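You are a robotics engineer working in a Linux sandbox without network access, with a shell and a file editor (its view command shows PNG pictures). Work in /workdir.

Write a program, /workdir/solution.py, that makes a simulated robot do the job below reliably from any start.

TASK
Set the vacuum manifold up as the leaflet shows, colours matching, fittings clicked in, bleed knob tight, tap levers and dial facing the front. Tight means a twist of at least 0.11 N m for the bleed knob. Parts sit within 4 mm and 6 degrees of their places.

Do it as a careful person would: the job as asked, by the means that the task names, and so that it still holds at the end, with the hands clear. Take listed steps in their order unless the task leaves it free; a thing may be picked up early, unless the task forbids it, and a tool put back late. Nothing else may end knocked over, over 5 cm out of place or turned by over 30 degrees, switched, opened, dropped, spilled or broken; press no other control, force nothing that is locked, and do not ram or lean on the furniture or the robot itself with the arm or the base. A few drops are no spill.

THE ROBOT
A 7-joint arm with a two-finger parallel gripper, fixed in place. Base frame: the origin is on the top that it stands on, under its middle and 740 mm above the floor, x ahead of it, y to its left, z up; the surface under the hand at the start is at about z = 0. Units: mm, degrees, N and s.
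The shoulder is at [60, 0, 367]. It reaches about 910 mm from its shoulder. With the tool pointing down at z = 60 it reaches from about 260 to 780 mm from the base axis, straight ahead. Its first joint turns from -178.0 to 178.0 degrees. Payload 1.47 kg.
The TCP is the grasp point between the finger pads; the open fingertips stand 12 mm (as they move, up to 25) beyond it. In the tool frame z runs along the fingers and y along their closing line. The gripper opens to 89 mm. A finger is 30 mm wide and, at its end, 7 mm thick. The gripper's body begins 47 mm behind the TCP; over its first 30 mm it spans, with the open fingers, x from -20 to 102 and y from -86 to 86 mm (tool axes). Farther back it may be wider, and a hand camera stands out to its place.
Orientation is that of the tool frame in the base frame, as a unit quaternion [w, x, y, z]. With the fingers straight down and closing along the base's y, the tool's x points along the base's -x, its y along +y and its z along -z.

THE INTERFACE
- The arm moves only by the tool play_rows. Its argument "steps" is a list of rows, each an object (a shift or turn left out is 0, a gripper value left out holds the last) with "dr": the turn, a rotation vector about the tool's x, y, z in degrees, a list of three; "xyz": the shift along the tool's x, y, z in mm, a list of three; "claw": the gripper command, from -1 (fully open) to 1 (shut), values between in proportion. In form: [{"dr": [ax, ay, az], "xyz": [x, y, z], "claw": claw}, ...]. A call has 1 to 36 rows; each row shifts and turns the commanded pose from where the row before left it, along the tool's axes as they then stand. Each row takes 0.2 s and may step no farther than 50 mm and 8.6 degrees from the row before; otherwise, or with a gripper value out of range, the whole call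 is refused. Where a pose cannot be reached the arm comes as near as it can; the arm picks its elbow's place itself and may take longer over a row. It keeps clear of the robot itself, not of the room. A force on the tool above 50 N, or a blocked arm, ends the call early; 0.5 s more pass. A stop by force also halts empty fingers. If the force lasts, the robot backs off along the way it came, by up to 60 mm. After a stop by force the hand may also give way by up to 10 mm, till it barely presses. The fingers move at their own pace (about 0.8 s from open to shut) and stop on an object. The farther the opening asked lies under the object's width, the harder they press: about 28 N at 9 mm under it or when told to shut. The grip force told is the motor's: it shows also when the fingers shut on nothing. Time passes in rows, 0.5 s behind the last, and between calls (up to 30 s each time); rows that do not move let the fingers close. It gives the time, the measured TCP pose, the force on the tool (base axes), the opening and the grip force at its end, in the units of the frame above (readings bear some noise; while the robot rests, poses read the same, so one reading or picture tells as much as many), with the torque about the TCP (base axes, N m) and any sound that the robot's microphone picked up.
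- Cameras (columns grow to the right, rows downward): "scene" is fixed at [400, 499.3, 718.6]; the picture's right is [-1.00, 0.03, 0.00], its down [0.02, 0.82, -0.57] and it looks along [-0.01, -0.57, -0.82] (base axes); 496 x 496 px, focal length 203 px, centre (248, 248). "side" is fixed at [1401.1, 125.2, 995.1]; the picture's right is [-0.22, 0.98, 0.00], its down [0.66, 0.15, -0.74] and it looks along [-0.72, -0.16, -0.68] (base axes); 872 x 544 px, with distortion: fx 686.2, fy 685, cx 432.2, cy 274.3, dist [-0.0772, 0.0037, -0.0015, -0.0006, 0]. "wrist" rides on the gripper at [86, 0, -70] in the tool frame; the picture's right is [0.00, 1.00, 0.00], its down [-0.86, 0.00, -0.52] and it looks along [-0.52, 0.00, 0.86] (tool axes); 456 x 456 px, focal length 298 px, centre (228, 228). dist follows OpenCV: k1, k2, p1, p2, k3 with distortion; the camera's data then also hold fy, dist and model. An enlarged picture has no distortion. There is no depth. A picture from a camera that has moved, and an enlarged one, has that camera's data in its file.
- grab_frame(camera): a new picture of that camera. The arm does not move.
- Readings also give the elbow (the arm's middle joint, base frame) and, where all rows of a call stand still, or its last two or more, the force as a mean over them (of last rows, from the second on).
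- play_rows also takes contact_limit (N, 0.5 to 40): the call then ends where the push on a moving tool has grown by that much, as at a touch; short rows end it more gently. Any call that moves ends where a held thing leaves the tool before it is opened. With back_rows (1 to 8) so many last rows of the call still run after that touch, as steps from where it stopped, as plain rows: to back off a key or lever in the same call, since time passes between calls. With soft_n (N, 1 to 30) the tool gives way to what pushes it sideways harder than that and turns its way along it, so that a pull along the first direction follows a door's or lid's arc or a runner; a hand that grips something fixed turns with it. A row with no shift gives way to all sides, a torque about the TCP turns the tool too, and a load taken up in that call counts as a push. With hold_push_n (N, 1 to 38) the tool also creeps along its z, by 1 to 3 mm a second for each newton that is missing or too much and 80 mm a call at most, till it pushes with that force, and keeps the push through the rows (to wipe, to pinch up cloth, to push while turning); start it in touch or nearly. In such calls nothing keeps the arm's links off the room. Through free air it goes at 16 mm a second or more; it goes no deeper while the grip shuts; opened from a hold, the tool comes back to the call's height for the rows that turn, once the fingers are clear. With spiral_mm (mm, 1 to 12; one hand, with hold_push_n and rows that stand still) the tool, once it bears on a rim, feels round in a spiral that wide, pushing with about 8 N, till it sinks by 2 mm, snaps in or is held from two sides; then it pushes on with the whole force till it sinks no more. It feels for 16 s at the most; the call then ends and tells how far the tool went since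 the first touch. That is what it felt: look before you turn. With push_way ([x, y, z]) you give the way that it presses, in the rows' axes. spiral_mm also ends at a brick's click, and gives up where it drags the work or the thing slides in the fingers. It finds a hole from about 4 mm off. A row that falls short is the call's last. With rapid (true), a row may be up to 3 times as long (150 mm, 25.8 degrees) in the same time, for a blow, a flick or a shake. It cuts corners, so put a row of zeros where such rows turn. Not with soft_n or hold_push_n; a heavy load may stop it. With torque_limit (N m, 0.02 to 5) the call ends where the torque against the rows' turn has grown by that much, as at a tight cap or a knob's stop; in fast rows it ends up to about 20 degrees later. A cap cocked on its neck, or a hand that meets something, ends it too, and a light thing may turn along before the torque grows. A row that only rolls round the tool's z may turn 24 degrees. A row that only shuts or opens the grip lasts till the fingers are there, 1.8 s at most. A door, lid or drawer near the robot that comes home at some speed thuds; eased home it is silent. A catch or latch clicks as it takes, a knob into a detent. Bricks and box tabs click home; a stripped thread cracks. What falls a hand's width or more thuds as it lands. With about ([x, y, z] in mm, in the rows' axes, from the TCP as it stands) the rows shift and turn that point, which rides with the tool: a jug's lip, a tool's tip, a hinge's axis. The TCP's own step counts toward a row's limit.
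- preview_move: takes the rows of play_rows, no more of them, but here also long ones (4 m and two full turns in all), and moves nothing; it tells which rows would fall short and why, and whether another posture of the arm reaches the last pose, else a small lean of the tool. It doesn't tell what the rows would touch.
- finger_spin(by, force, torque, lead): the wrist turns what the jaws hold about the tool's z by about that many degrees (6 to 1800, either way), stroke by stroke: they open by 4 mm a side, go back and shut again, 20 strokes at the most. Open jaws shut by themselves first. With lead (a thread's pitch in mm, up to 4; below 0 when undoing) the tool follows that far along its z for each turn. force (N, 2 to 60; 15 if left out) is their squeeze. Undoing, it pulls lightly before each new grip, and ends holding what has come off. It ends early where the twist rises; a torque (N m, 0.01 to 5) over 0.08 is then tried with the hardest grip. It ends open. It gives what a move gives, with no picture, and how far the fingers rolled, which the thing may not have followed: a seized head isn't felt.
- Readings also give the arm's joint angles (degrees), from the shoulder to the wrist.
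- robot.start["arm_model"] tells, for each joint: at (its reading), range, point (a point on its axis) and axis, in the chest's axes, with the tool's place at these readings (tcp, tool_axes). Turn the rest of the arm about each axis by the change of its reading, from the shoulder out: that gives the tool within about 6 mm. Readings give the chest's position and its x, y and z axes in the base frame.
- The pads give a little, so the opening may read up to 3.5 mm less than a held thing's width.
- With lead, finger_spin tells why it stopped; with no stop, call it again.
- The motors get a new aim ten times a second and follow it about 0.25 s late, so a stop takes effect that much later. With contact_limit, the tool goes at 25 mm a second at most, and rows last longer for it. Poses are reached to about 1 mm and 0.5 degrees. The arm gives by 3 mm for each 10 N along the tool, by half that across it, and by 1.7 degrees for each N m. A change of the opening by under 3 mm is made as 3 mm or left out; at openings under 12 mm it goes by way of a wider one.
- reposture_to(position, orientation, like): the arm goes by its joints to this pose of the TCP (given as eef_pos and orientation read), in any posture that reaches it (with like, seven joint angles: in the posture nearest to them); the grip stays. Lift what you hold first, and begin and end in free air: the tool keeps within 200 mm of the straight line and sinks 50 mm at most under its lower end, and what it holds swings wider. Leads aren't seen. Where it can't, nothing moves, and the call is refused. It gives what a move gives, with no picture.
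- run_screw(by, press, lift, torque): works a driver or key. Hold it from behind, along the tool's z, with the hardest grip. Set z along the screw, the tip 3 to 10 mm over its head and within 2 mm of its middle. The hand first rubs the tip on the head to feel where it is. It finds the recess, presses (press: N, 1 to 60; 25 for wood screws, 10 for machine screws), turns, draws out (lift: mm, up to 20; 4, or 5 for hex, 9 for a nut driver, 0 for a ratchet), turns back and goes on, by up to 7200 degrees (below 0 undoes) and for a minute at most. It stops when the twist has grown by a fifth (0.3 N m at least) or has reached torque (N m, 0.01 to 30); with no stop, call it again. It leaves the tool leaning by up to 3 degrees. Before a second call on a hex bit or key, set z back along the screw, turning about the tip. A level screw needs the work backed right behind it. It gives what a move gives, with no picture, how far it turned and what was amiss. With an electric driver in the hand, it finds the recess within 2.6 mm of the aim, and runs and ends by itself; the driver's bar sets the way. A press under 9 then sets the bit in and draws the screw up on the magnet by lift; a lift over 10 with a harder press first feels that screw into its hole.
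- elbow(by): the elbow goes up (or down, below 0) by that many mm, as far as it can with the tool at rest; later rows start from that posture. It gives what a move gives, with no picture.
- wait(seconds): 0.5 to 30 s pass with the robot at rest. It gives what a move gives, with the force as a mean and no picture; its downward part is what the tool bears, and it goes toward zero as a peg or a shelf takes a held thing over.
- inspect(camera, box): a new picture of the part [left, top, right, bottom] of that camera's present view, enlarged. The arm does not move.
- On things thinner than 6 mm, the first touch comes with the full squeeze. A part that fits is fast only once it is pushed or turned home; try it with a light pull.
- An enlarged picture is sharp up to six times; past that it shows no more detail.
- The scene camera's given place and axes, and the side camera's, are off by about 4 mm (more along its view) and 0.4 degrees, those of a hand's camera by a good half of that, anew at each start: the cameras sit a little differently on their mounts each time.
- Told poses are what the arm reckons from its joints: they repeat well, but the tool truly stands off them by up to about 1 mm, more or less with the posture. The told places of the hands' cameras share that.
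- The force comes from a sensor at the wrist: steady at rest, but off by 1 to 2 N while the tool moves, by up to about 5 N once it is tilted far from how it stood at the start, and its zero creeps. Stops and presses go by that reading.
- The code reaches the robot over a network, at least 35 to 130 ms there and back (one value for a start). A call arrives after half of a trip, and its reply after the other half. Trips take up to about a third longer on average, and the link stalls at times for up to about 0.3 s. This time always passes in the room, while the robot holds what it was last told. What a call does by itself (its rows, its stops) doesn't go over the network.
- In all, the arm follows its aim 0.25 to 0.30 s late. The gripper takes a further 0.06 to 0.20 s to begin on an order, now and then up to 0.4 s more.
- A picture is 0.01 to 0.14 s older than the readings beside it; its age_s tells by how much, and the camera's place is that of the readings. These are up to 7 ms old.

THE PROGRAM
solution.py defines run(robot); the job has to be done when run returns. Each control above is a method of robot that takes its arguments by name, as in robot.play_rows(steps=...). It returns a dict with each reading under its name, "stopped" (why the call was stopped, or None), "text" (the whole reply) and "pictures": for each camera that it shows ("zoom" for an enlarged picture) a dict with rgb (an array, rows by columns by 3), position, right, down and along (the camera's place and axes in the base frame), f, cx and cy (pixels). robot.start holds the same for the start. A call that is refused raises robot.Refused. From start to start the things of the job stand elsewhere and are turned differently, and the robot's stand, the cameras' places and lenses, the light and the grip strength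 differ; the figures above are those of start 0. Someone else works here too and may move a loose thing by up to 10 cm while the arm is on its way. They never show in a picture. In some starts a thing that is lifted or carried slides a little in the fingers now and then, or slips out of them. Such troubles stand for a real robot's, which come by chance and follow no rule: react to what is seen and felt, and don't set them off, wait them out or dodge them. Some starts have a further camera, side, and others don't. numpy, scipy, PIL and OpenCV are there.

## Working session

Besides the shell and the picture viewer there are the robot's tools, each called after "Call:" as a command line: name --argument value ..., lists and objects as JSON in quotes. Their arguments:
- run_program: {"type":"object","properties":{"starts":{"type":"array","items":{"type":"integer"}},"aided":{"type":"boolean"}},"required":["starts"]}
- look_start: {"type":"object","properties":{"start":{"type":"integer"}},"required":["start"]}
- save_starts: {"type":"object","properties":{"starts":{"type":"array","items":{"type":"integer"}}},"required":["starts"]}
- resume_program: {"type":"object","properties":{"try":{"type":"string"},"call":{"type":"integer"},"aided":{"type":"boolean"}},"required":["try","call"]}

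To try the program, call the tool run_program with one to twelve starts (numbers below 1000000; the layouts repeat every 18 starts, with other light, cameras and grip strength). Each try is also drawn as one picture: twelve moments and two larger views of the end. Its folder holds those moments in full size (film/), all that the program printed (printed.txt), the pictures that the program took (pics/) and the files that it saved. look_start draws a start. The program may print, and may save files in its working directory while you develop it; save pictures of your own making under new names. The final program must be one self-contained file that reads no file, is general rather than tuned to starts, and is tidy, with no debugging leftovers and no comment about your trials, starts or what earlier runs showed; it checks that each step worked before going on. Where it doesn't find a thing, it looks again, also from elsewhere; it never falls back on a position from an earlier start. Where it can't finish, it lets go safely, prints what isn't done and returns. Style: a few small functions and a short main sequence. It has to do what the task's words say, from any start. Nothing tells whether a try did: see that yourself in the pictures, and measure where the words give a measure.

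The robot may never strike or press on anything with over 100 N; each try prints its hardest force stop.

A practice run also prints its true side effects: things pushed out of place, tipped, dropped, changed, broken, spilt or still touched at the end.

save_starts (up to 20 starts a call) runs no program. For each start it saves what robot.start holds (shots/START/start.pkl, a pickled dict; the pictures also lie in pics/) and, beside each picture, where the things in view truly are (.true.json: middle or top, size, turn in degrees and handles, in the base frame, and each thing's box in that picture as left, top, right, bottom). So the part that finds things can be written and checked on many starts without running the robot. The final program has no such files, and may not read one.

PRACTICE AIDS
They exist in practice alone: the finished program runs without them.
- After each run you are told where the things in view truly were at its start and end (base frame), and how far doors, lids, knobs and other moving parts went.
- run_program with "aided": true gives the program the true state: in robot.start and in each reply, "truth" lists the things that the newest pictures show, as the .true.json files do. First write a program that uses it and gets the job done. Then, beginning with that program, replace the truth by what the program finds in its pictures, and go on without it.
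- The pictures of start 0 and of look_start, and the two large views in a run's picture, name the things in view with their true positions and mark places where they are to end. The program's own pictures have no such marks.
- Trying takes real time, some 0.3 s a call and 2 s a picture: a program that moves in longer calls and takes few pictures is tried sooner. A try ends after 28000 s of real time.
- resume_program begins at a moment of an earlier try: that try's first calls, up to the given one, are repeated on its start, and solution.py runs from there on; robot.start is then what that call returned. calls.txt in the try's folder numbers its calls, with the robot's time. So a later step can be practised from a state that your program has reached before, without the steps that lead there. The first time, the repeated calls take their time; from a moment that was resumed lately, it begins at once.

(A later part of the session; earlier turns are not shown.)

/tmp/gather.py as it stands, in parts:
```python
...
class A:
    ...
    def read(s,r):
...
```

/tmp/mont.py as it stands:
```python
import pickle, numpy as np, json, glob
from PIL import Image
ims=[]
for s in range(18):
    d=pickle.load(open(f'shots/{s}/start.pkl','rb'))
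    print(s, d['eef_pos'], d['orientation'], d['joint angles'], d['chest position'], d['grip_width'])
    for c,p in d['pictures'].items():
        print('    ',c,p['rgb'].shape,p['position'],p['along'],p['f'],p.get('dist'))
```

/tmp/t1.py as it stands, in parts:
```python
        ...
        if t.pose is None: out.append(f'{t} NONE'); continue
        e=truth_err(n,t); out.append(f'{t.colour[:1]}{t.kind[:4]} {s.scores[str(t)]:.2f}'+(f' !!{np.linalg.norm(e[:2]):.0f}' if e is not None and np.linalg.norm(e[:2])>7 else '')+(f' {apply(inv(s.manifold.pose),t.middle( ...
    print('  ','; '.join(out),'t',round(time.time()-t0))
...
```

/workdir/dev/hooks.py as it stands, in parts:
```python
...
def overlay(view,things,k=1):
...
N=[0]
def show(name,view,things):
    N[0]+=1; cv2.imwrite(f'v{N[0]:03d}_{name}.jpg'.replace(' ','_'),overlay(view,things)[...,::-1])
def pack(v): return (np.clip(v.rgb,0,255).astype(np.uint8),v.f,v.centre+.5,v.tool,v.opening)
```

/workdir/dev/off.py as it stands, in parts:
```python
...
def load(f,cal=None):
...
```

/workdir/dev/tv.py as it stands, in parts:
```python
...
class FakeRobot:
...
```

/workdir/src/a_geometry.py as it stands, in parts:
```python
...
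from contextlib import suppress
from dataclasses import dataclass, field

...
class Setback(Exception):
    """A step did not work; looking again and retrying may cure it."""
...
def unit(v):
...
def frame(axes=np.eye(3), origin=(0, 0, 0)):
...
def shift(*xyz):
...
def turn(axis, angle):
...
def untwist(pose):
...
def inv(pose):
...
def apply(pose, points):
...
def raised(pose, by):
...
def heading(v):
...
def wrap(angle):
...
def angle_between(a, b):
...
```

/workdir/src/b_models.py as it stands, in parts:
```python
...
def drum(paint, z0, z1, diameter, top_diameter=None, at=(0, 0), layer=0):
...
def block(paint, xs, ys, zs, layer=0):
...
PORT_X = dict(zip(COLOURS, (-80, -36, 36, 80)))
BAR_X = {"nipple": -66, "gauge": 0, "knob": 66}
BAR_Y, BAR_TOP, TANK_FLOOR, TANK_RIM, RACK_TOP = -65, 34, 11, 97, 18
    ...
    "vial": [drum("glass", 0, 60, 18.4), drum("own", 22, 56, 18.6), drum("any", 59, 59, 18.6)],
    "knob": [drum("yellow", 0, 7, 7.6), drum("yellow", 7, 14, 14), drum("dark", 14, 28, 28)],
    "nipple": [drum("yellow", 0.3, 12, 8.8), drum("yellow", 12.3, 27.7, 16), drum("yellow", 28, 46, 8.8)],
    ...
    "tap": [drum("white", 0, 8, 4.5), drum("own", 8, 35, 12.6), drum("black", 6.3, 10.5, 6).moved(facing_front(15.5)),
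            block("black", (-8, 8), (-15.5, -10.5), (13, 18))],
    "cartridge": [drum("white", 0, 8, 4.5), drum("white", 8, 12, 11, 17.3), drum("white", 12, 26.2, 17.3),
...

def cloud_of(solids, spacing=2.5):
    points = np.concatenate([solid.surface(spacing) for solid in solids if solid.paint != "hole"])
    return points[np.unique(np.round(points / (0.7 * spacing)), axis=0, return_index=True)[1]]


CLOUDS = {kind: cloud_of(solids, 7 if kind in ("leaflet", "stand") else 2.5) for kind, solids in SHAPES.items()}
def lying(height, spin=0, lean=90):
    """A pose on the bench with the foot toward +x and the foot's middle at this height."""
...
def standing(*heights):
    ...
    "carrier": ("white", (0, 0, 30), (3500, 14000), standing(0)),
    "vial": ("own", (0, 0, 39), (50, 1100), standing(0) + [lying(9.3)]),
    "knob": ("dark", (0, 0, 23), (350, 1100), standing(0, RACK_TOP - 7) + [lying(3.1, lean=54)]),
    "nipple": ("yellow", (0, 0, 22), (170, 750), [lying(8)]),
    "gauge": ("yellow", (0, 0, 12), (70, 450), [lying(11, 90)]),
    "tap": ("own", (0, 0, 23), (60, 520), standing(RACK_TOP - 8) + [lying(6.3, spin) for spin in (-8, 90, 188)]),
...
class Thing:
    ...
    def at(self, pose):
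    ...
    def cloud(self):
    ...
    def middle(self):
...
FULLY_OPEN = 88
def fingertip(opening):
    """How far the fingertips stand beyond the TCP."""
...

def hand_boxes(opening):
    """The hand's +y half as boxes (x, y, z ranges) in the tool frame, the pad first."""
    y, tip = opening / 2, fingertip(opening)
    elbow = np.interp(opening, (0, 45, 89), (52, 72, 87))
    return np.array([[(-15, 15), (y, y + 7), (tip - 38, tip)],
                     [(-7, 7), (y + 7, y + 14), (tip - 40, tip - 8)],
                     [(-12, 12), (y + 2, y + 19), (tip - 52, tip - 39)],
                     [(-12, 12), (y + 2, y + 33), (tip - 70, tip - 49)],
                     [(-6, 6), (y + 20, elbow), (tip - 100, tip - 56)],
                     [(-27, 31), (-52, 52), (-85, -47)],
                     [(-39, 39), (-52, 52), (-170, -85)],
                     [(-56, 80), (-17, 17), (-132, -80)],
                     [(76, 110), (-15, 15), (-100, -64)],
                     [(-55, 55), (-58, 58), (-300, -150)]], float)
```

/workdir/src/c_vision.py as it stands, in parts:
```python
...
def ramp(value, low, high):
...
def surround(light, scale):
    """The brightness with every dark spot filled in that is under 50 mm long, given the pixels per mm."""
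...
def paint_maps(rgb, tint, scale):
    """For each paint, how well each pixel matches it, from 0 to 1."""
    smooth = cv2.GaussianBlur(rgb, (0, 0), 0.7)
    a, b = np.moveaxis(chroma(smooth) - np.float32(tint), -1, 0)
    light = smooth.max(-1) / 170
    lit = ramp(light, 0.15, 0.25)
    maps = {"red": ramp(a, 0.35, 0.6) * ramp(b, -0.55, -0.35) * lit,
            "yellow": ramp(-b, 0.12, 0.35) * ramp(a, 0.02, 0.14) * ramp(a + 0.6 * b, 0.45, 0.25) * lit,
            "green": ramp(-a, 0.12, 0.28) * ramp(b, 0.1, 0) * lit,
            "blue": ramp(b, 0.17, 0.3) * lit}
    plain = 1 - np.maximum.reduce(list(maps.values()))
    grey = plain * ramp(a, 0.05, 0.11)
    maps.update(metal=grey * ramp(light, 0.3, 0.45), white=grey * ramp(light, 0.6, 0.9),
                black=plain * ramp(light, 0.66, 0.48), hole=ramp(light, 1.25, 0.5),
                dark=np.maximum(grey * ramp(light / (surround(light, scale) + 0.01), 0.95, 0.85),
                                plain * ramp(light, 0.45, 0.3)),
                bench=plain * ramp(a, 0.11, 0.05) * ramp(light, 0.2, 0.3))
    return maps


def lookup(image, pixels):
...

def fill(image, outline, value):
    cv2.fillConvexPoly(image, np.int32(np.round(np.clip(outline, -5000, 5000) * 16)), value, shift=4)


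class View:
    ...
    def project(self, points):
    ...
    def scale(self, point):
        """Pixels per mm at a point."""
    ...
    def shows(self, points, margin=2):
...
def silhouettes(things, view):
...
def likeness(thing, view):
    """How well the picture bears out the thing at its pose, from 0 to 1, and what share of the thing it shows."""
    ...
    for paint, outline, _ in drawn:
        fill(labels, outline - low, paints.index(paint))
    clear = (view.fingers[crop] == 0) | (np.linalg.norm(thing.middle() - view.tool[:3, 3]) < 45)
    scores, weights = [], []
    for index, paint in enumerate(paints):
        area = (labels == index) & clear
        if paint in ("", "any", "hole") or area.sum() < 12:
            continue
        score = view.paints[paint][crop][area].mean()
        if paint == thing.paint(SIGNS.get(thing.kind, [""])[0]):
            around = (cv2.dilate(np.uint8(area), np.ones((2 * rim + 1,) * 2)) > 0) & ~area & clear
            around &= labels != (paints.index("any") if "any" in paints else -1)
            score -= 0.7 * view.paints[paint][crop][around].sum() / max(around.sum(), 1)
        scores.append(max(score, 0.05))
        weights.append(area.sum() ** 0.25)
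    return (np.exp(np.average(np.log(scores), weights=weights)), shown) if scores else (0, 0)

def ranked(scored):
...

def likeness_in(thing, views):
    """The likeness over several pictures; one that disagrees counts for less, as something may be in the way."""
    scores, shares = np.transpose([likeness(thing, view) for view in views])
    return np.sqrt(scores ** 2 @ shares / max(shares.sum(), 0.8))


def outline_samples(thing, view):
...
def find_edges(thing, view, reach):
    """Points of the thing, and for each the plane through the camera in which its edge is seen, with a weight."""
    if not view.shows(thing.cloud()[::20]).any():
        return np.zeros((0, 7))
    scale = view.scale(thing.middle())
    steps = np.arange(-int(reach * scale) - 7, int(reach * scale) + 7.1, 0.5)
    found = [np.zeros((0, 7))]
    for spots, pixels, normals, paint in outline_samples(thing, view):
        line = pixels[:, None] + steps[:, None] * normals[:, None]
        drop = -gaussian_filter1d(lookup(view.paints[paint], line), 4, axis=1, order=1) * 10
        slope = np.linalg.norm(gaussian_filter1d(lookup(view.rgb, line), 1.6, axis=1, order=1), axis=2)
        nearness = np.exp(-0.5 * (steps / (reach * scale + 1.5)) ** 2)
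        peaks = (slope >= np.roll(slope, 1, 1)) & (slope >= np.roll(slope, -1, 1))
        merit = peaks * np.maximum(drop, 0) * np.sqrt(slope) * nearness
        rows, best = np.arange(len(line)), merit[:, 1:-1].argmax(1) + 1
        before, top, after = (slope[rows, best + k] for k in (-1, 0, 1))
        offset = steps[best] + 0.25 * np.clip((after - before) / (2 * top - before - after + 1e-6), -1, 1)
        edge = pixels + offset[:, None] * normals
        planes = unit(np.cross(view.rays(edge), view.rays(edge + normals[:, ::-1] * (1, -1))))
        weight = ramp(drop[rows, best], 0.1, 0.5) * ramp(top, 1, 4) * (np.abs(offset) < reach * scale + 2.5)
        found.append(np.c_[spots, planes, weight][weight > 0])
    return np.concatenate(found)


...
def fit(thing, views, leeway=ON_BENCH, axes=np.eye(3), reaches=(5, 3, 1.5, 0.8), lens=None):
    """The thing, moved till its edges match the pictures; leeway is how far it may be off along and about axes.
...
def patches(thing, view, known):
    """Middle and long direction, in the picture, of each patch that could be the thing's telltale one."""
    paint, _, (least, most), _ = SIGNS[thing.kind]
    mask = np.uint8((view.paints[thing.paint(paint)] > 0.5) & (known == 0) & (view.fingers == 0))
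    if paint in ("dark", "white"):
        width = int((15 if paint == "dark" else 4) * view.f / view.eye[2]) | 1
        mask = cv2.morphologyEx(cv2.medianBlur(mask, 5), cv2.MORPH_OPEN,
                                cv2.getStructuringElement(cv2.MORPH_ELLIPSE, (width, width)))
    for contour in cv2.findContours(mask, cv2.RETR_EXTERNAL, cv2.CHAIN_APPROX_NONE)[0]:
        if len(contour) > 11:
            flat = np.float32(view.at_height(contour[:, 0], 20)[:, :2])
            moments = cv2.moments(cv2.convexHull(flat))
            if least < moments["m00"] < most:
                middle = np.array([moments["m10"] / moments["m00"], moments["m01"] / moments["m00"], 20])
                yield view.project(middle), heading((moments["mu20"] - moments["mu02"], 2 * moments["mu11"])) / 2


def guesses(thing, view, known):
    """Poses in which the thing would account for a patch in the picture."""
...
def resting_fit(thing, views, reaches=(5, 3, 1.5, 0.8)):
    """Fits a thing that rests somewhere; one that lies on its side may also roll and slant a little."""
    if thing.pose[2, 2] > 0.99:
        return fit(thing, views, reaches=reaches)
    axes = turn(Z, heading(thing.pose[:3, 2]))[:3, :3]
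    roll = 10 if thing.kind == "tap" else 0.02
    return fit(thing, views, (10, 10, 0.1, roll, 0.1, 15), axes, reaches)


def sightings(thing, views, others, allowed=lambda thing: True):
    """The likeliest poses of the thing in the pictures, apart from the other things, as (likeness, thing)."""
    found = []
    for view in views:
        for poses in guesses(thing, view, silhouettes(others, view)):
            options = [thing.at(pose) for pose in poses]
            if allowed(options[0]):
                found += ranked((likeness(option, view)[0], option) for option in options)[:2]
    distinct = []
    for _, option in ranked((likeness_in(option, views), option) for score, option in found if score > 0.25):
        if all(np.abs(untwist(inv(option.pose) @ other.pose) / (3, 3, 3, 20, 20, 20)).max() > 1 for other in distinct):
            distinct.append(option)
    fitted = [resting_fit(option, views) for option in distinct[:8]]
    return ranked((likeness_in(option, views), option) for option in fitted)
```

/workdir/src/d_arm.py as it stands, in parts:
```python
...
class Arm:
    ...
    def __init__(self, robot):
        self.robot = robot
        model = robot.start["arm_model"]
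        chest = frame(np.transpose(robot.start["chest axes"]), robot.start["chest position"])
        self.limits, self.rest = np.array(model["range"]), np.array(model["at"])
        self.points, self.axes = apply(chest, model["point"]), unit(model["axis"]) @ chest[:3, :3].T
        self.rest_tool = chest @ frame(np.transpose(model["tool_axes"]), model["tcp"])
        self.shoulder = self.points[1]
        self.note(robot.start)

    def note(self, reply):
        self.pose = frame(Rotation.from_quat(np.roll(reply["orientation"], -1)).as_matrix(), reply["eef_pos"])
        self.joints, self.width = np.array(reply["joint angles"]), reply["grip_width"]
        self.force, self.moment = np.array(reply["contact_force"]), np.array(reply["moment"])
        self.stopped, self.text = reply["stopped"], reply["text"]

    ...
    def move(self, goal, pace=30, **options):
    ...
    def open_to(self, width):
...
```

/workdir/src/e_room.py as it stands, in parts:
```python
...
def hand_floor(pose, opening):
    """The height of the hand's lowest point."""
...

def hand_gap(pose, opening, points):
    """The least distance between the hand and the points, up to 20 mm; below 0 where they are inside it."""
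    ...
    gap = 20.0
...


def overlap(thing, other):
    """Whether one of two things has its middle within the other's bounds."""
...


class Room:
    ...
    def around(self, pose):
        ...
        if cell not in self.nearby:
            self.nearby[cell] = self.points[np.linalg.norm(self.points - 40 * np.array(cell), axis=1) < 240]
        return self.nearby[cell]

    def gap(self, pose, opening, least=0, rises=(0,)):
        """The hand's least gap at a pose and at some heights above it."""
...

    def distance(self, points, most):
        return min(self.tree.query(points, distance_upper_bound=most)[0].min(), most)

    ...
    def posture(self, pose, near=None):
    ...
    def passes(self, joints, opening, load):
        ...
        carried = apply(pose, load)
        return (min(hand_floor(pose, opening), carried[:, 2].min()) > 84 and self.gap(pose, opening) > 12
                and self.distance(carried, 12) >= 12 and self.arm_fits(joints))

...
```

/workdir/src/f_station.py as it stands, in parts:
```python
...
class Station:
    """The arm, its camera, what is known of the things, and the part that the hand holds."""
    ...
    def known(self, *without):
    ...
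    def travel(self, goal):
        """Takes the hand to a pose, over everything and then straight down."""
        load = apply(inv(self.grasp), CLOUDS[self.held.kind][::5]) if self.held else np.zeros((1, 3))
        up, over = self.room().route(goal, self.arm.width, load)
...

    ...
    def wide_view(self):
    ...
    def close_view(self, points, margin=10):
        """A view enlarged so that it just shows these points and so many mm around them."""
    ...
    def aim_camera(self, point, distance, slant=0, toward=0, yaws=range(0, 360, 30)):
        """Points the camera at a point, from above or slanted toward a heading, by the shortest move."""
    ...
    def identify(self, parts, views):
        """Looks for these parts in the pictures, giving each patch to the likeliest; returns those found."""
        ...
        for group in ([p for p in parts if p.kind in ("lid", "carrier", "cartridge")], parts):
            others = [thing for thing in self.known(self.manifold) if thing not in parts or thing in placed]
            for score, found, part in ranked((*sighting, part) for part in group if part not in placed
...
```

View /tmp/m.png

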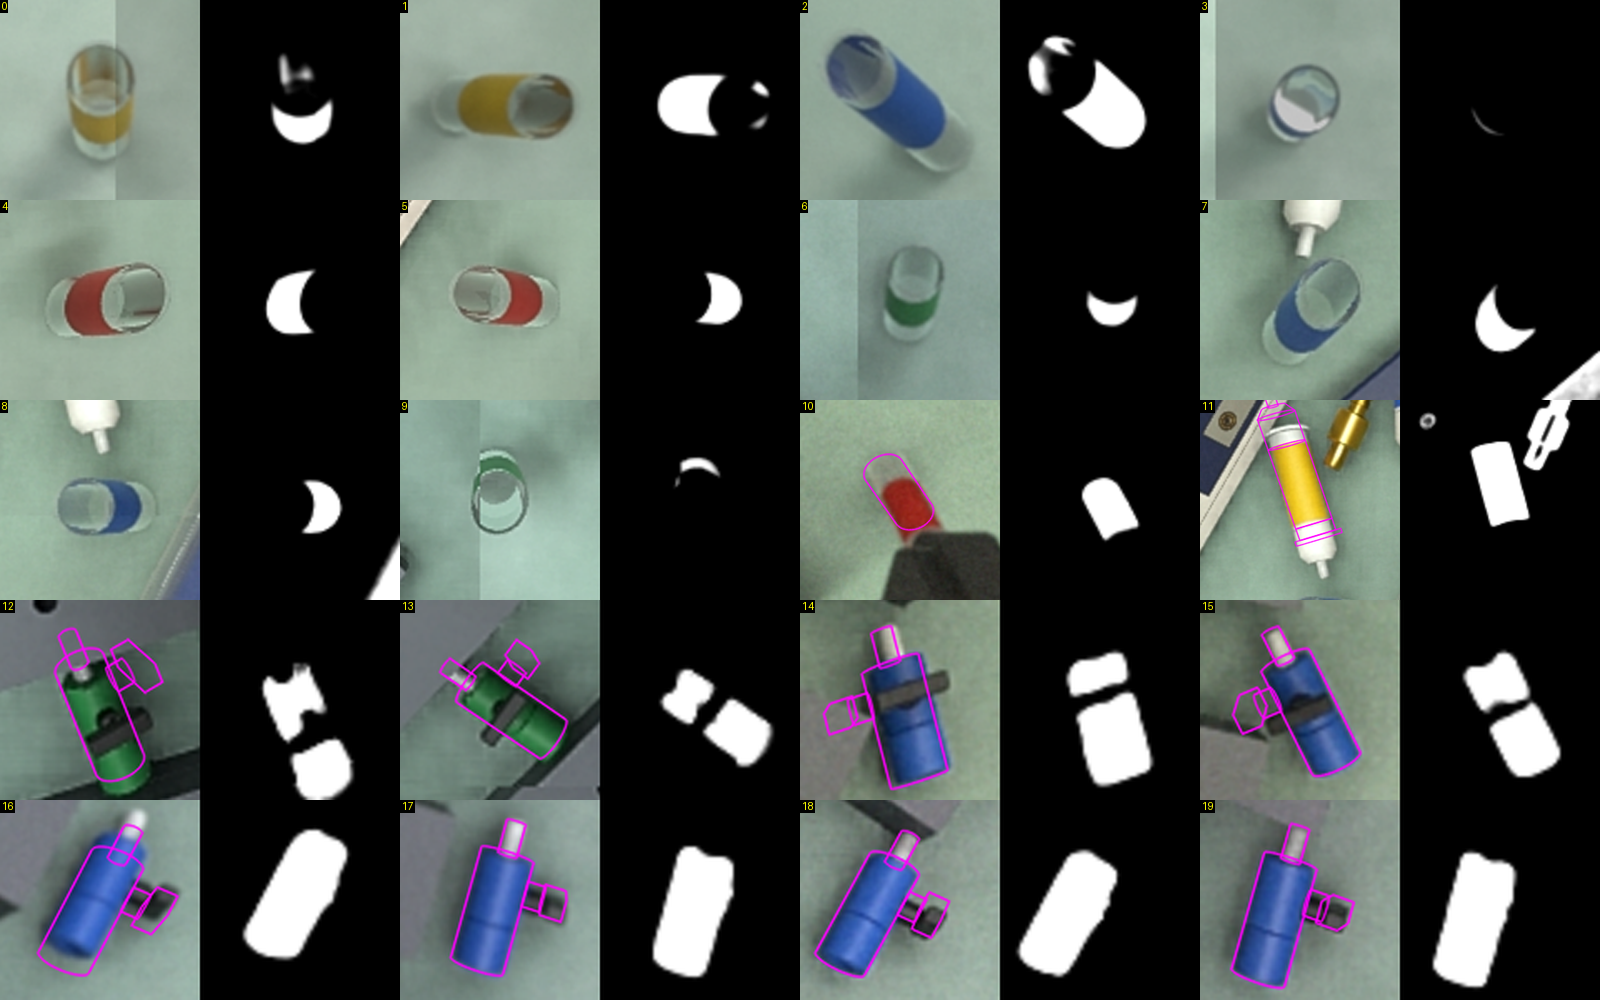

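```bash
cd /workdir && python3 - <<'E'
s=open('src/c_vision.py').read()
s=s.replace('''                dark=np.maximum(grey * ramp(light / (surround(light, scale) + 0.01), 0.95, 0.85),
                                plain * ramp(light, 0.45, 0.3)),
''','''                spot=plain * ramp(light / (surround(light, scale) + 0.01), 0.95, 0.8) * ramp(a, 0.02, 0.07),
                dark=np.maximum(grey, plain * ramp(light, 0.4, 0.3)) * np.clip(-5 * np.log(light + 0.1), 0, 5),
''')
s=s.replace('''        score = view.paints[paint][crop][area].mean()''','''        score = np.minimum(view.paints[paint][crop][area], 1).mean()''')
s=s.replace('''    if paint in ("dark", "white"):
        width = int((15 if paint == "dark" else 4) * view.f / view.eye[2]) | 1
        mask = cv2.morphologyEx(cv2.medianBlur(mask, 5), cv2.MORPH_OPEN,
                                cv2.getStructuringElement(cv2.MORPH_ELLIPSE, (width, width)))
''','''    scale = view.f / view.eye[2]
    if paint == "spot":
        mask = np.uint8(cv2.blur(np.float32(mask), (int(22 * scale) + 1,) * 2) > 0.3)
    elif paint == "white":
        mask = cv2.morphologyEx(cv2.medianBlur(mask, 5), cv2.MORPH_OPEN, disc(4 * scale))
    elif thing.kind == "tap":
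        mask = cv2.morphologyEx(mask, cv2.MORPH_CLOSE, disc(10 * scale))
''')
s=s.replace('''def fill(image''','''def disc(width):
    return cv2.getStructuringElement(cv2.MORPH_ELLIPSE, (int(width) | 1,) * 2)


def fill(image''')
s=s.replace('''def likeness_in(thing, views):
    """The likeness over several pictures; one that disagrees counts for less, as something may be in the way."""
    scores, shares = np.transpose([likeness(thing, view) for view in views])
    return np.sqrt(scores ** 2 @ shares / max(shares.sum(), 0.8))''','''def likeness_in(thing, views):
    """The likeness in paints and edges over several pictures, where those that agree count the most."""
    scores, shares = np.transpose([likeness(thing, view) for view in views])
    for index in np.flatnonzero(scores):
        scores[index] = np.sqrt(scores[index] * edge_support(thing, views[index]))
    return np.sqrt(scores ** 2 @ shares / max(shares.sum(), 0.8))''')
s=s.replace('''        found.append(np.c_[spots, planes, weight][weight > 0])
    return np.concatenate(found)
''','''        found.append(np.c_[spots, planes, weight])
    return np.concatenate(found)


def edge_support(thing, view):
    """The share of the thing's outlines that has an edge of the picture on it."""
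    edges = find_edges(thing, view, 0.8)
    gaps = ((edges[:, :3] - view.eye) * edges[:, 3:6]).sum(1) / (0.7 + 0.7 / view.scale(thing.middle()))
    return np.minimum(2 * edges[:, 6], 1) @ np.exp(-0.5 * gaps ** 2) / (len(edges) + 1)
''')
s=s.replace('''    roll = 10 if thing.kind == "tap" else 0.02
    return fit(thing, views, (10, 10, 0.1, roll, 0.1, 15), axes, reaches)''','''    roll = 15 if thing.kind == "tap" else 0.02
    lift, slant = (2, 4) if len(views) > 1 else (0.1, 0.1)
    return fit(thing, views, (10, 10, lift, roll, slant, 15), axes, reaches)''')
i=s.index('    found = []\n    for view in views:\n        for poses in guesses')
s=s[:i]+'''    found = []
    for view in views:
        for poses in guesses(thing, view, silhouettes(others, view)):
            options = [thing.at(pose) for pose in poses]
            if allowed(options[0]):
                for _, option in ranked((likeness(option, view)[0], option) for option in options)[:2]:
                    option = resting_fit(option, [view], (5, 2.5))
                    found.append((likeness_in(option, [view]), option))
    distinct = []
    for score, option in ranked(found):
        if score > 0.3 and not any(alike(option, other) for other in distinct):
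            distinct.append(option)
    fitted = [resting_fit(option, views) for option in distinct[:10]]
    return ranked((likeness_in(option, views), option) for option in fitted)
'''
s=s.replace('''def sightings(''','''def alike(thing, other):
    change = untwist(inv(thing.pose) @ other.pose)
    return np.abs(change / (4, 4, 4, 15, 15, 360 if thing.kind in ROUND else 15)).max() < 1


def sightings(''')
open('src/c_vision.py','w').write(s)
s=open('src/b_models.py').read()
s=s.replace('drum("dark", 14, 28, 28)]','drum("dark", 14, 28, 28),\n             drum("black", 28, 28, 3.8)]').replace('''"knob": ("dark", (0, 0, 23), (350, 1100), standing(0, RACK_TOP - 7) + [lying(3.1, lean=54)])''','''"knob": ("spot", (0, 0, 21), (200, 1900), standing(0, RACK_TOP - 7) + [lying(3.1, lean=54)])''')
s=s.replace('"vial": ("own", (0, 0, 39), (50, 1100)','"vial": ("own", (0, 0, 32), (50, 1100)')
s=s.replace('''

def cloud_of''','''ROUND = ("vial", "knob", "nipple", "cartridge")


def cloud_of''')
s=s.replace('block("black", (-8, 8), (-15.5','block("black", (-10, 10), (-15.5')
open('src/b_models.py','w').write(s)
E
sed -i 's/apply(inv(s.manifold.pose),t.middle()).round()}/apply(inv(s.manifold.pose),t.middle()).round()} lean {angle_between(t.pose[:3,2],Z):.0f}/' /tmp/t1.py; python3 /tmp/t1.py
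```

```text
== 1 [-0.13 -0.15] leaflet [-17.95 144.24   0.    -0.    -0.    -1.7 ]
   carr 0.86; rvial 0.62; yvial 0.88; gvial 0.63; bvial 0.63 !!234; lid 0.78; knob 0.76 [  61. -134.   25.] lean 0; nipp 0.82; gaug 0.82; rtap 0.71; ytap 0.75; gtap 0.75; btap 0.73; rcart 0.71; ycart 0.79; gcart 0.89; bcart 0.88 t 18
== 11 [-0.12 -0.11] leaflet [ -7.65 147.18   0.01  -0.    -0.    -2.05]
   carr 0.82; rvial 0.66; yvial 0.75; gvial 0.74; bvial 0.60; lid 0.75; knob 0.66 [  99. -125.    8.] lean 50; nipp 0.69; gaug 0.89; rtap 0.74; ytap 0.75; gtap 0.73; btap 0.71; rcart 0.87; ycart 0.88; gcart 0.91; bcart 0.91 t 14
== 13 [-0.16 -0.06] leaflet [-31.88 152.79   0.02  -0.    -0.    -1.67]
   carr 0.63; red vial NONE; yvial 0.60; gvial 0.69; bvial 0.62; lid 0.80; knob 0.72 [  -1. -157.   25.] lean 0; nipp 0.77; gaug 0.77; rtap 0.67; ytap 0.66; gtap 0.69; btap 0.75; rcart 0.81; ycart 0.79; gcart 0.79; bcart 0.87 t 13
== 14 [-0.11 -0.14] leaflet [-45.45 130.99   0.01  -0.     0.01  -0.99]
   carr 0.79; red vial NONE; yvial 0.71; gvial 0.77; bvial 0.66; lid 0.81; knob 0.73 [ 118. -127.   14.] lean 0; nipp 0.81; gaug 0.76; rtap 0.77; ytap 0.80; gtap 0.80; btap 0.73; rcart 0.86; ycart 0.76; gcart 0.72; bcart 0.85 t 16
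== 2 [-0.12 -0.08] leaflet [-26.65 145.29   0.     0.     0.     0.77]
   carr 0.64; rvial 0.68; yvial 0.82; gvial 0.80; bvial 0.80; lid 0.88; knob 0.82 [ 121. -149.   14.] lean 0; nipp 0.82; gaug 0.84; rtap 0.78; ytap 0.77; gtap 0.73; btap 0.78; rcart 0.77; ycart 0.82; gcart 0.85; bcart 0.88 t 16
== 3 [-0.21 -0.06] leaflet [-53.96 142.5    0.01   0.     0.    -0.02]
   carrier NONE; rvial 0.63; yvial 0.83; gvial 0.76; bvial 0.72; lid 0.88; knob 0.60 [  43. -153.   14.] lean 64; nipp 0.83; gaug 0.85; rtap 0.74; ytap 0.75; gtap 0.72; btap 0.71; rcart 0.79; ycart 0.87; gcart 0.84; bcart 0.87 t 17
== 5 [-0.16 -0.12] leaflet [-10.71 142.07  -0.     0.     0.    -3.8 ]
   carr 0.80; rvial 0.66; yvial 0.79; gvial 0.75; bvial 0.69; lid 0.78; knob 0.65 [  55. -115.   14.] lean 0; nipp 0.85; gaug 0.77; rtap 0.71; ytap 0.70; gtap 0.70; btap 0.70; rcart 0.68; ycart 0.87; gcart 0.72; bcart 0.86 t 17
== 8 [-0.18 -0.08] leaflet [ -8.37 150.33  -0.    -0.    -0.    -0.28]
   carr 0.73; rvial 0.80; yvial 0.65; green vial NONE; bvial 0.82; lid 0.66; knob 0.69 [  86. -134.   14.] lean 0; nipp 0.84; gaug 0.76; rtap 0.70; ytap 0.65; gtap 0.61; btap 0.61; rcart 0.85; ycart 0.85; gcart 0.70; bcart 0.64 t 16
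== 0 [-0.11 -0.08] leaflet [-40.32 152.59   0.     0.    -0.01  -1.95]
   carr 0.84; rvial 0.69; yvial 0.81; gvial 0.68; bvial 0.56; lid 0.90; knob 0.72 [ 133. -134.   14.] lean 0; nipp 0.74; gaug 0.87; rtap 0.73; ytap 0.71; gtap 0.62; btap 0.66; rcart 0.82; ycart 0.89; gcart 0.82; bcart 0.79 t 33
```

```bash
cd /workdir && python3 - <<'E'
s=open('src/f_station.py').read()
s=s.replace("self.known(self.manifold) if thing not in parts","self.known() if thing not in parts")
s+='''
    def survey(self, distance=430, spots=((-250, -40), (-30, -170), (190, -170), (370, -40), (200, 60), (-20, 60))):
        """Looks the station over from above."""
        return [self.wide_view() for x, y in spots if self.aim_camera(apply(self.manifold.pose, (x, y, 0)), distance)]

    def look_over(self, point, radius, headings=(0, 180, 270, 90, 315, 225, 45, 135), slant=17):
        """Two slanted views of a spot, from sides where nothing stands in the way."""
        room, views, used = self.room(), [], []
        for toward in np.add(headings, heading(self.manifold.pose[:3, 0])):
            sight = point + np.outer(np.arange(80, 200, 5), turn(turn(Z, toward)[:3, 1], slant)[:3, 2])
            if (len(views) < 2 and all(abs(wrap(toward - other)) > 80 for other in used)
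                    and room.distance(sight, 12) >= 12 and self.aim_camera(point, 160 + radius, slant, toward)):
                views.append(self.close_view(point, radius))
                used.append(toward)
        if not views and self.aim_camera(point, 200 + radius):
            views.append(self.close_view(point, radius))
        return views

    def clutter(self, views, point, radius=110):
        """Points on whatever else stands around a spot: low if it is grey, like the racks, else as high as a vial."""
        steps = np.arange(-radius, radius, 2.0)
        grid = np.stack(np.meshgrid(steps + point[0], steps + point[1], 0), -1).reshape(-1, 3)
        masks = [cv2.dilate(silhouettes(self.known(), view), disc(6 * view.scale(point))) for view in views]
        found = []
        for z, heights in ((RACK_TOP, (4, 11, RACK_TOP)), (35, (28, 35)), (55, (45, 60))):
            strange, free = np.zeros((2, len(grid)), bool)
            for view, mask in zip(views, masks):
                pixels, shown = view.project(grid + z * Z)[:, None], view.shows(grid + z * Z)
                low = view.paints["bench"] + (z > RACK_TOP) * (view.paints["metal"] + view.paints["black"])
                clear = lookup(low, pixels)[:, 0] > 0.5
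                free |= shown & clear
                strange |= shown & ~clear & (lookup(mask, pixels)[:, 0] == 0)
            taken = cv2.morphologyEx(np.uint8(strange & ~free).reshape(len(steps), -1), cv2.MORPH_OPEN, np.ones((3, 3)))
            found += [grid[taken.ravel() > 0] + height * Z for height in heights]
        return found

    def locate(self, part):
        """Finds just where a loose part lies now; returns the views of it."""
        for attempt in range(4):
            if part.pose is not None:
                views = self.look_over(part.middle(), 160 if part.kind in ("lid", "carrier") else 105)
                before = part.middle()
                if self.identify([part], views):
                    if np.linalg.norm(part.middle() - before) < 25:
                        return views
                    continue
                if self.aim_camera(before, 380) and self.identify([part], [self.wide_view()]):
                    continue
            part.pose = None
            self.identify([part], self.survey(330, [(x, y) for x in range(-280, 500, 180) for y in (-200, 40)]))
        raise Setback(f"the {part} is nowhere to be seen")
'''
open('src/f_station.py','w').write(s)
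E
cat > src/g_plan.py <<'E'

# ---------------------------------------------------------------- choosing grasps

# Where a part may be held: the spot between the pads, the width there, and the closing line (None: any, it is round).
HOLDS = {
    "carrier": [((0, 0, 64), 16, None)],
    "lid": [((0, 0, 27), 58, Y)],
    "vial": [((0, 0, 52), 18.6, None), ((0, 0, 36), 18.6, None)],
    "knob": [((0, 0, 23), 28, None)],
    "nipple": [((0, 0, 22), 16, None), ((0, 0, 36), 9, None)],
    "gauge": [((0, 0, 42), 40, X)],
    "tap": [((0, 0, 28), 12.6, None)],
    "cartridge": [((0, 0, 50), 17.4, None), ((0, 0, 38), 17.4, None)],
}
TILTS = (0, 8, 15, 30, 38, 45, 52, 60)
PAD_SPOTS = ((0, 11), (0, 8), (0, 5), (4, 9), (6, 6), (5, 3), (10, 4.5), (11, 8))
RISES = (0, 8, 18, 35, 60)


@dataclass
class Grasp:
    """The tool's pose on a part, the width held, and the openings with which to take the part and to leave it."""
    tool: np.ndarray
    width: float
    wide: float = 0
    leave: float = 0


def slant(pose):
    return angle_between(pose[:3, 2], -Z)


def grasps(thing):
    """The ways to hold a thing as it rests now, with a cost for holding it by the pads' edge or with a slanted hand."""
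    up = thing.pose[2, :3]
    for rank, (spot, width, line) in enumerate(HOLDS[thing.kind]):
        if line is not None:
            lines = [line, -line] if abs(line @ up) < 0.3 else []
        elif abs(up[2]) > 0.98:
            lines = [turn(Z, angle)[:3, 0] for angle in range(0, 360, 15)]
        else:
            lines = [side * unit(np.cross(Z, up)) for side in (1, -1)]
        for y, tilt in itertools.product(lines, {*TILTS, *(-tilt for tilt in TILTS)}):
            z = turn(y, tilt)[:3, :3] @ unit(y * (y @ up) - up)
            for aside, depth in PAD_SPOTS[:len(PAD_SPOTS) if abs(tilt) > 20 else 3]:
                tool = frame(np.c_[np.cross(y, z), y, z], spot) @ shift(np.sign(tilt) * aside, 0, depth - fingertip(width))
                if hand_floor(thing.pose @ tool, width) > 1.2:
                    yield 0.5 * rank + (tilt / 45) ** 2 + (11 - depth) / 6 + aside / 20, Grasp(tool, width)


def access(room, thing, grasp, spares):
    """The cost of having the hand on a thing, and the opening that goes past everything best; None if none does."""
    pose, best = thing.pose @ grasp.tool, None
    for cost, spare in spares:
        opening = min(grasp.width + 2 * spare, FULLY_OPEN)
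        gap = min(room.gap(pose, opening, 0.5, RISES), room.gap(pose, grasp.width))
        cost += 3 / max(gap, 0.1)
        if gap > 0.5 and (best is None or cost < best[0]) and all(
                hand_gap(raised(pose, rise), opening, thing.cloud()) > 0.5 for rise in RISES):
            best = cost, opening
    if best is None or hand_gap(grasp.tool, grasp.width, CLOUDS[thing.kind]) < -0.5:
        return None
    joints = room.posture(pose)
    if joints is None or room.posture(raised(pose, 90), joints) is None:
        return None
    return best[0] + (joints[4] / 90) ** 2 + (joints[6] / 300) ** 2, best[1]


def plan_transfer(room, thing, places, most=12):
    """The cheapest way to take a thing to one of the places (cost, pose): its cost, the grasp and the place."""
    best = (most, None, None)
    costs, poses = np.array([cost for cost, _ in places]), np.array([pose for _, pose in places])
    options = []
    for cost, grasp in grasps(thing):
        tools = poses @ grasp.tool
        slants = np.degrees(np.arccos(np.clip(-tools[:, 2, 2], -1, 1)))
        totals = np.where((slants < 62) & (np.abs(tools[:, 2, 1]) < 0.3), cost + costs + (slants / 45) ** 2, most)
        options.append((totals.min(), grasp, totals))
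    tried = {}
    for least, grasp, totals in sorted(options, key=lambda option: option[0]):
        if least + 0.6 > best[0]:
            break
        take = access(room, thing, grasp, ((0, 7), (0.5, 4), (1.5, 2.5)))
        for index in np.argsort(totals) if take else ():
            if totals[index] + take[0] + 0.3 > best[0]:
                break
            key = (np.round(poses[index] @ grasp.tool, 2) + 0).tobytes()
            if key not in tried:
                tried[key] = access(room, thing.at(poses[index]), grasp, ((0, 5), (0.3, 3)))
            if tried[key] and totals[index] + take[0] + tried[key][0] < best[0]:
                best = (totals[index] + take[0] + tried[key][0],
                        Grasp(grasp.tool, grasp.width, take[1], tried[key][1]), poses[index])
    return best
E
cat > src/h_steps.py <<'E'

# ---------------------------------------------------------------- handling the parts

# For each kind: what takes it, the height of its foot there when it is home, and how far the foot is then sunk in.
SEATS = {
    "carrier": ("manifold", TANK_FLOOR, TANK_RIM - TANK_FLOOR),
    "vial": ("carrier", 4, 28),
    "lid": ("manifold", TANK_RIM - 21.5, 21.5),
    "knob": ("manifold", BAR_TOP - 7, 7),
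    "nipple": ("manifold", BAR_TOP - 12, 12),
    "gauge": ("manifold", BAR_TOP - 11, 11),
    "tap": ("lid", 43 - 8, 8),
    "cartridge": ("tap", 35 - 8, 8),
}


def host(station, part):
    kind = SEATS[part.kind][0]
    return station.manifold if kind == "manifold" else station.part(kind, part.colour)


def seat(station, part):
    """The part's pose when it is home."""
    x, y = (BAR_X[part.kind], BAR_Y) if part.kind in BAR_X else (0, 0)
    if part.kind in ("vial", "tap"):
        x = PORT_X[part.colour]
    return host(station, part).pose @ shift(x, y, SEATS[part.kind][1])


def places(station, part):
    """The poses in which to put the part in, with a cost where it would have to be turned afterwards."""
    angles = {"lid": [0], "carrier": [0, 180]}.get(part.kind, range(0, 360, 15))
    return [(5 * (angle != 0 and part.kind in ("tap", "gauge")), seat(station, part) @ turn(Z, angle)) for angle in angles]


def holding(station):
    return abs(station.arm.width - station.grasp.width + 1.5) < 3.5


def pick(station, part, grasp, views):
    arm = station.arm
    arm.open_to(grasp.wide)
    station.travel(raised(part.pose @ grasp.tool, 95 - min(hand_floor(part.pose @ grasp.tool, grasp.wide), 45)))
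    view = station.close_view(part.cloud())
    found = resting_fit(part, views + [view], (3, 1.5, 0.8))
    if likeness_in(found, [view]) < 0.4:
        raise Setback(f"the {part} has moved")
    part.pose = found.pose
    pose = part.pose @ grasp.tool
    arm.move(raised(pose, 22))
    arm.move(pose, 6, contact_limit=8)
    arm.open_to(0)
    station.held, station.grasp = part, grasp
    if not holding(station):
        raise Setback(f"the fingers did not get the {part}")
    grasp.tool = inv(part.pose) @ arm.pose
    arm.move(raised(arm.pose, 15), 5)


def check_grasp(station):
    """Sees how the part sits in the fingers now."""
    part, arm = station.held, station.arm
    if not holding(station):
        raise Setback(f"the {part} slipped out")
    part.pose = arm.pose @ inv(station.grasp.tool)
    view = station.close_view(part.cloud())
    found = fit(part, [view], (2, 1, 2, 0.5, 4, 0.5), arm.pose[:3, :3])
    part.pose = found.pose
    station.grasp.tool = inv(part.pose) @ arm.pose
    return view
E
sed -i 's/load = apply(inv(self.grasp), /load = apply(inv(self.grasp.tool), /' src/f_station.py
cat >> dev/hooks.py <<'E'
class Proxy:
    def __init__(s,r,n=0): s._r=r; s.n=n; s.start=r.start; s.Refused=r.Refused
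    def __getattr__(s,k):
        f=getattr(s._r,k)
        def g(**a): s.n+=1; return f(**a)
        return g
def save(st,name):
    d=dict(poses=[t.pose for t in st.things],done=[t.done for t in st.things],lens=st.lens,tint=st.tint,n=st.arm.robot.n,model=st.arm.robot.start['arm_model'],f=st.focal,
           held=None if st.held is None else st.things.index(st.held),grasp=None if st.grasp is None else vars(st.grasp))
    pickle.dump(d,open(f'state_{st.arm.robot.n:04d}_{name}.pkl'.replace(' ','_'),'wb'))
def begin(robot):
    if 'STATE' not in globals(): return Station(Proxy(robot))
    import base64; d=pickle.loads(base64.b64decode(STATE)); p=Proxy(robot,d['n']); p.start=dict(robot.start,arm_model=d['model'],pictures={'wrist':{'f':d['f']}})
    st=Station(p); st.lens,st.tint=d['lens'],d['tint']
    for t,a,b in zip(st.things,d['poses'],d['done']): t.pose,t.done=a,b
    if d['held'] is not None: st.held,st.grasp=st.things[d['held']],Grasp(**d['grasp'])
    return st
def extra(text):
    return ' | '.join(l for l in text.split('\n') if l.split(':')[0] not in('eef_pos','orientation','contact_force','moment','grip_width','grasp_force','joint angles','elbow','chest position','chest axes'))
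def showpts(name,view,pts,things=()):
    im=overlay(view,things)
    for P in pts:
        for u,v in view.project(P).round().astype(int):
            if 0<=u<im.shape[1] and 0<=v<im.shape[0]: im[v,u]=(255,255,0) if P[0,2]<20 else (255,0,0)
    N[0]+=1; cv2.imwrite(f'v{N[0]:03d}_{name}.jpg'.replace(' ','_'),im[...,::-1])
E
cat > dev/state.sh <<'E'
#!/bin/bash
# state.sh file.pkl -> /tmp/state.py
echo "STATE='$(base64 -w0 $1)'" > /tmp/state.py; echo $1
E
chmod +x dev/state.sh
cat > /tmp/t3.py <<'E'
exec(open('/workdir/dev/tv.py').read())
for n in sys.argv[1:]:
    s=Station(FakeRobot(n)); P=pickle.load(open(f'/tmp/poses{n}.pkl','rb'))
    for t,p in zip(s.things,P): t.pose=p
    print('==',n)
    for t in s.parts:
        if t.pose is not None:
            t0=time.time(); c,g,pl=plan_transfer(s.room(t),t,places(s,t))
            if g is None: print(t,'NONE %.1fs'%(time.time()-t0))
            else:
                T=inv(s.manifold.pose)@pl@g.tool
                print(f'{t}: {c:.1f} slants {slant(t.pose@g.tool):.0f} {slant(T):.0f} open {g.wide-g.width:.0f} {g.leave-g.width:.0f} cam {heading(T[:3,0]):.0f} from {heading(-T[:3,2]):.0f} turn {heading((inv(s.manifold.pose)@pl)[:3,0]):.0f} floor {hand_floor(t.pose@g.tool,g.width):.1f} {time.time()-t0:.1f}s')
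        t.pose=seat(s,t)
E
python3 /tmp/t3.py 0
```

```text
== 0
carrier: 0.5 slants 0 0 open 14 10 cam 90 from 90 turn 180 floor 53.0 1.0s
red vial: 1.3 slants 0 0 open 14 6 cam 90 from 90 turn 90 floor 41.0 16.1s
yellow vial: 2.3 slants 0 0 open 14 6 cam 90 from -90 turn 135 floor 41.0 62.6s
green vial: 8.6 slants 30 30 open 14 6 cam 90 from 90 turn 165 floor 45.6 187.1s
blue vial: 1.4 slants 8 8 open 14 6 cam 90 from 90 turn 120 floor 39.0 22.2s
lid NONE 8.0s
knob: 0.8 slants 0 0 open 14 10 cam 90 from -90 turn 120 floor 12.0 11.7s
nipple NONE 1.9s
gauge: 4.8 slants 38 51 open 14 10 cam 90 from -90 turn -0 floor 1.4 0.5s
red tap: 0.8 slants 15 15 open 14 10 cam 105 from 105 turn -0 floor 23.5 3.3s
yellow tap: 0.8 slants 15 15 open 14 10 cam 105 from 105 turn -0 floor 23.5 3.2s
green tap: 0.9 slants 15 15 open 14 10 cam 105 from 105 turn -0 floor 23.5 4.7s
blue tap: 0.9 slants 15 15 open 14 10 cam 105 from 105 turn -0 floor 23.5 2.7s
red cartridge NONE 0.3s
yellow cartridge: 4.3 slants 38 52 open 14 10 cam 150 from -30 turn -30 floor 1.4 1.3s
green cartridge NONE 0.1s
blue cartridge NONE 0.1s
```

```bash
cd /workdir && python3 - <<'E'
s=open('src/e_room.py').read()
i=s.index('def hand_gap'); j=s.index('def overlap')
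s=s[:i]+'''def hand_gap(pose, opening, points, most=6):
    """The least distance between the hand and the points, up to most; below 0 where they are inside it."""
    local = np.float32(pose[:3, :3].T) @ (points.T - np.float32(pose[:3, 3:]))
    local[1] = np.abs(local[1])
    for boxes in np.split(hand_boxes(opening), (2, 5, 7, 9)):
        low, high = np.float32(boxes[:, :, :1].min(0) - most), np.float32(boxes[:, :, 1:].max(0) + most)
        near = local[:, ((local > low) & (local < high)).all(0)]
        if near.size:
            beyond = np.maximum(boxes[:, :, :1] - near, near - boxes[:, :, 1:])
            most = min(most, (np.linalg.norm(np.maximum(beyond, 0), axis=1) + np.minimum(beyond.max(1), 0)).min())
        if most < 0:
            break
    return most


'''+s[j:]
s=s.replace('''            self.nearby[cell] = self.points[np.linalg.norm(self.points - 40 * np.array(cell), axis=1) < 240]''','''            near = np.linalg.norm(self.points - 40 * np.array(cell), axis=1) < 240
            self.nearby[cell] = np.asfortranarray(self.points[near], np.float32)''')
i=s.index('    def gap('); j=s.index('    def distance')
s=s[:i]+'''    def gap(self, pose, opening, most=6):
        return hand_gap(pose, opening, self.around(pose), most)

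'''+s[j:]
s=s.replace('self.gap(pose, opening) > 12','self.gap(pose, opening, 12) >= 12')
open('src/e_room.py','w').write(s)
s=open('src/g_plan.py').read()
i=s.index('def access')
s=s[:i]+'''def access(room, thing, grasp, spares):
    """The cost of having the hand on a thing, and the opening that goes past everything best; None if none does."""
    pose, options = thing.pose @ grasp.tool, []
    shut = room.gap(pose, grasp.width)
    for cost, spare in spares:
        opening, gap = min(grasp.width + 2 * spare, FULLY_OPEN), shut
        for rise in RISES:
            if gap > 0.5:
                gap = min(gap, room.gap(raised(pose, rise), opening))
                gap *= hand_gap(inv(thing.pose) @ raised(pose, rise), opening, CLOUDS[thing.kind], 1) > 0.5
        if gap > 0.5:
            options.append((cost + 3 / gap - 0.5, opening))
        if gap == shut:
            break
    if not options or hand_gap(grasp.tool, grasp.width, CLOUDS[thing.kind], 1) < -0.5:
        return None
    joints = room.posture(pose)
    if joints is None or room.posture(raised(pose, 90), joints) is None:
        return None
    cost, opening = min(options)
    return cost + (joints[4] / 120) ** 2 + (joints[6] / 400) ** 2, opening


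def plan_transfer(room, thing, places, most=12):
    """The cheapest way to take a thing to one of the places (cost, pose): its cost, the grasp and the place."""
    costs, poses = np.array([cost for cost, _ in places]), np.array([pose for _, pose in places])
    options = []
    for cost, grasp in grasps(thing):
        tools = poses @ grasp.tool
        slants = np.degrees(np.arccos(np.clip(-tools[:, 2, 2], -1, 1)))
        totals = cost + costs + (slants / 45) ** 2
        options += [(totals[k], grasp, poses[k]) for k in np.flatnonzero((slants < 62) & (np.abs(tools[:, 2, 1]) < 0.3))]
    best, tried = (most, None, None), {}
    for cost, grasp, place in sorted(options, key=lambda option: option[0]):
        openings = []
        for pose, spares in ((place, ((0, 5), (0.3, 3))), (thing.pose, ((0, 7), (0.5, 4), (1.5, 2.5)))):
            if cost + 0.25 < best[0]:
                key = spares, np.int32(np.round(pose @ grasp.tool * (20, 20, 20, 1))).tobytes()
                if key not in tried:
                    tried[key] = access(room, thing.at(pose), grasp, spares) or (most, None)
                cost += tried[key][0]
                openings.append(tried[key][1])
        if len(openings) == 2 and cost < best[0]:
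            best = cost, Grasp(grasp.tool, grasp.width, *openings[::-1]), place
    return best
'''
s=s.replace('"lid": [((0, 0, 27), 58, Y)]','"lid": [((0, 0, 28.5), 58, Y)]')
open('src/g_plan.py','w').write(s)
s=open('src/b_models.py').read()
s=s.replace('[lying(11, 90)]','[lying(11, -90)]')
s=s.replace('def hand_boxes','@cache\ndef hand_boxes')
open('src/b_models.py','w').write(s)
E
sed -i 's/^from dataclasses import dataclass, field/from dataclasses import dataclass\nfrom functools import cache/' src/a_geometry.py
python3 /tmp/t1.py 0 >/dev/null; python3 /tmp/t3.py 0; cat > /tmp/t4.py <<'E'
exec(open('/workdir/dev/tv.py').read())
s=Station(FakeRobot(0)); P=pickle.load(open(f'/tmp/poses0.pkl','rb'))
for t,p in zip(s.things,P): t.pose=p
for t in s.parts[-4:]: print(t,t.pose[:3,3],t.pose[:3,2],len(list(grasps(t))))
E
python3 /tmp/t4.py
```

```text
== 0
carrier: 0.2 slants 0 0 open 14 10 cam 105 from 105 turn 180 floor 53.0 0.3s
red vial: 0.8 slants 0 0 open 14 6 cam -90 from 90 turn 150 floor 41.0 0.8s
yellow vial: 1.8 slants 0 0 open 14 6 cam 90 from 90 turn -30 floor 41.0 1.8s
green vial: 7.9 slants 30 30 open 14 6 cam 90 from 90 turn 135 floor 45.6 4.8s
blue vial: 0.8 slants 8 8 open 14 6 cam 90 from 90 turn 45 floor 39.0 1.1s
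lid NONE 0.3s
knob: 0.2 slants 0 0 open 14 10 cam 90 from 90 turn -90 floor 12.0 0.3s
nipple NONE 0.6s
gauge: 8.8 slants 38 51 open 14 10 cam 45 from -135 turn 135 floor 1.4 0.5s
red tap: 0.1 slants 8 8 open 14 10 cam 90 from 90 turn -0 floor 25.0 0.3s
yellow tap: 0.1 slants 8 8 open 14 10 cam 90 from 90 turn -0 floor 25.0 0.3s
green tap: 0.1 slants 8 8 open 14 10 cam 90 from 90 turn -0 floor 25.0 0.3s
blue tap: 0.3 slants 15 15 open 14 10 cam 105 from 105 turn -0 floor 23.5 0.4s
red cartridge NONE 2.7s
yellow cartridge: 3.8 slants 38 52 open 14 10 cam 150 from -30 turn -30 floor 1.4 0.4s
green cartridge NONE 0.0s
blue cartridge NONE 0.0s
red cartridge [ 406.98 -326.53   11.48] [-0.78 -0.63 -0.04] 74
yellow cartridge [ 225.29 -342.31    7.65] [-0.95 -0.32  0.01] 32
green cartridge [ 111.63 -284.64    6.18] [ 0.62  0.79 -0.  ] 0
blue cartridge [176.1  -23.7    7.42] [ 0.56 -0.83  0.  ] 4
```

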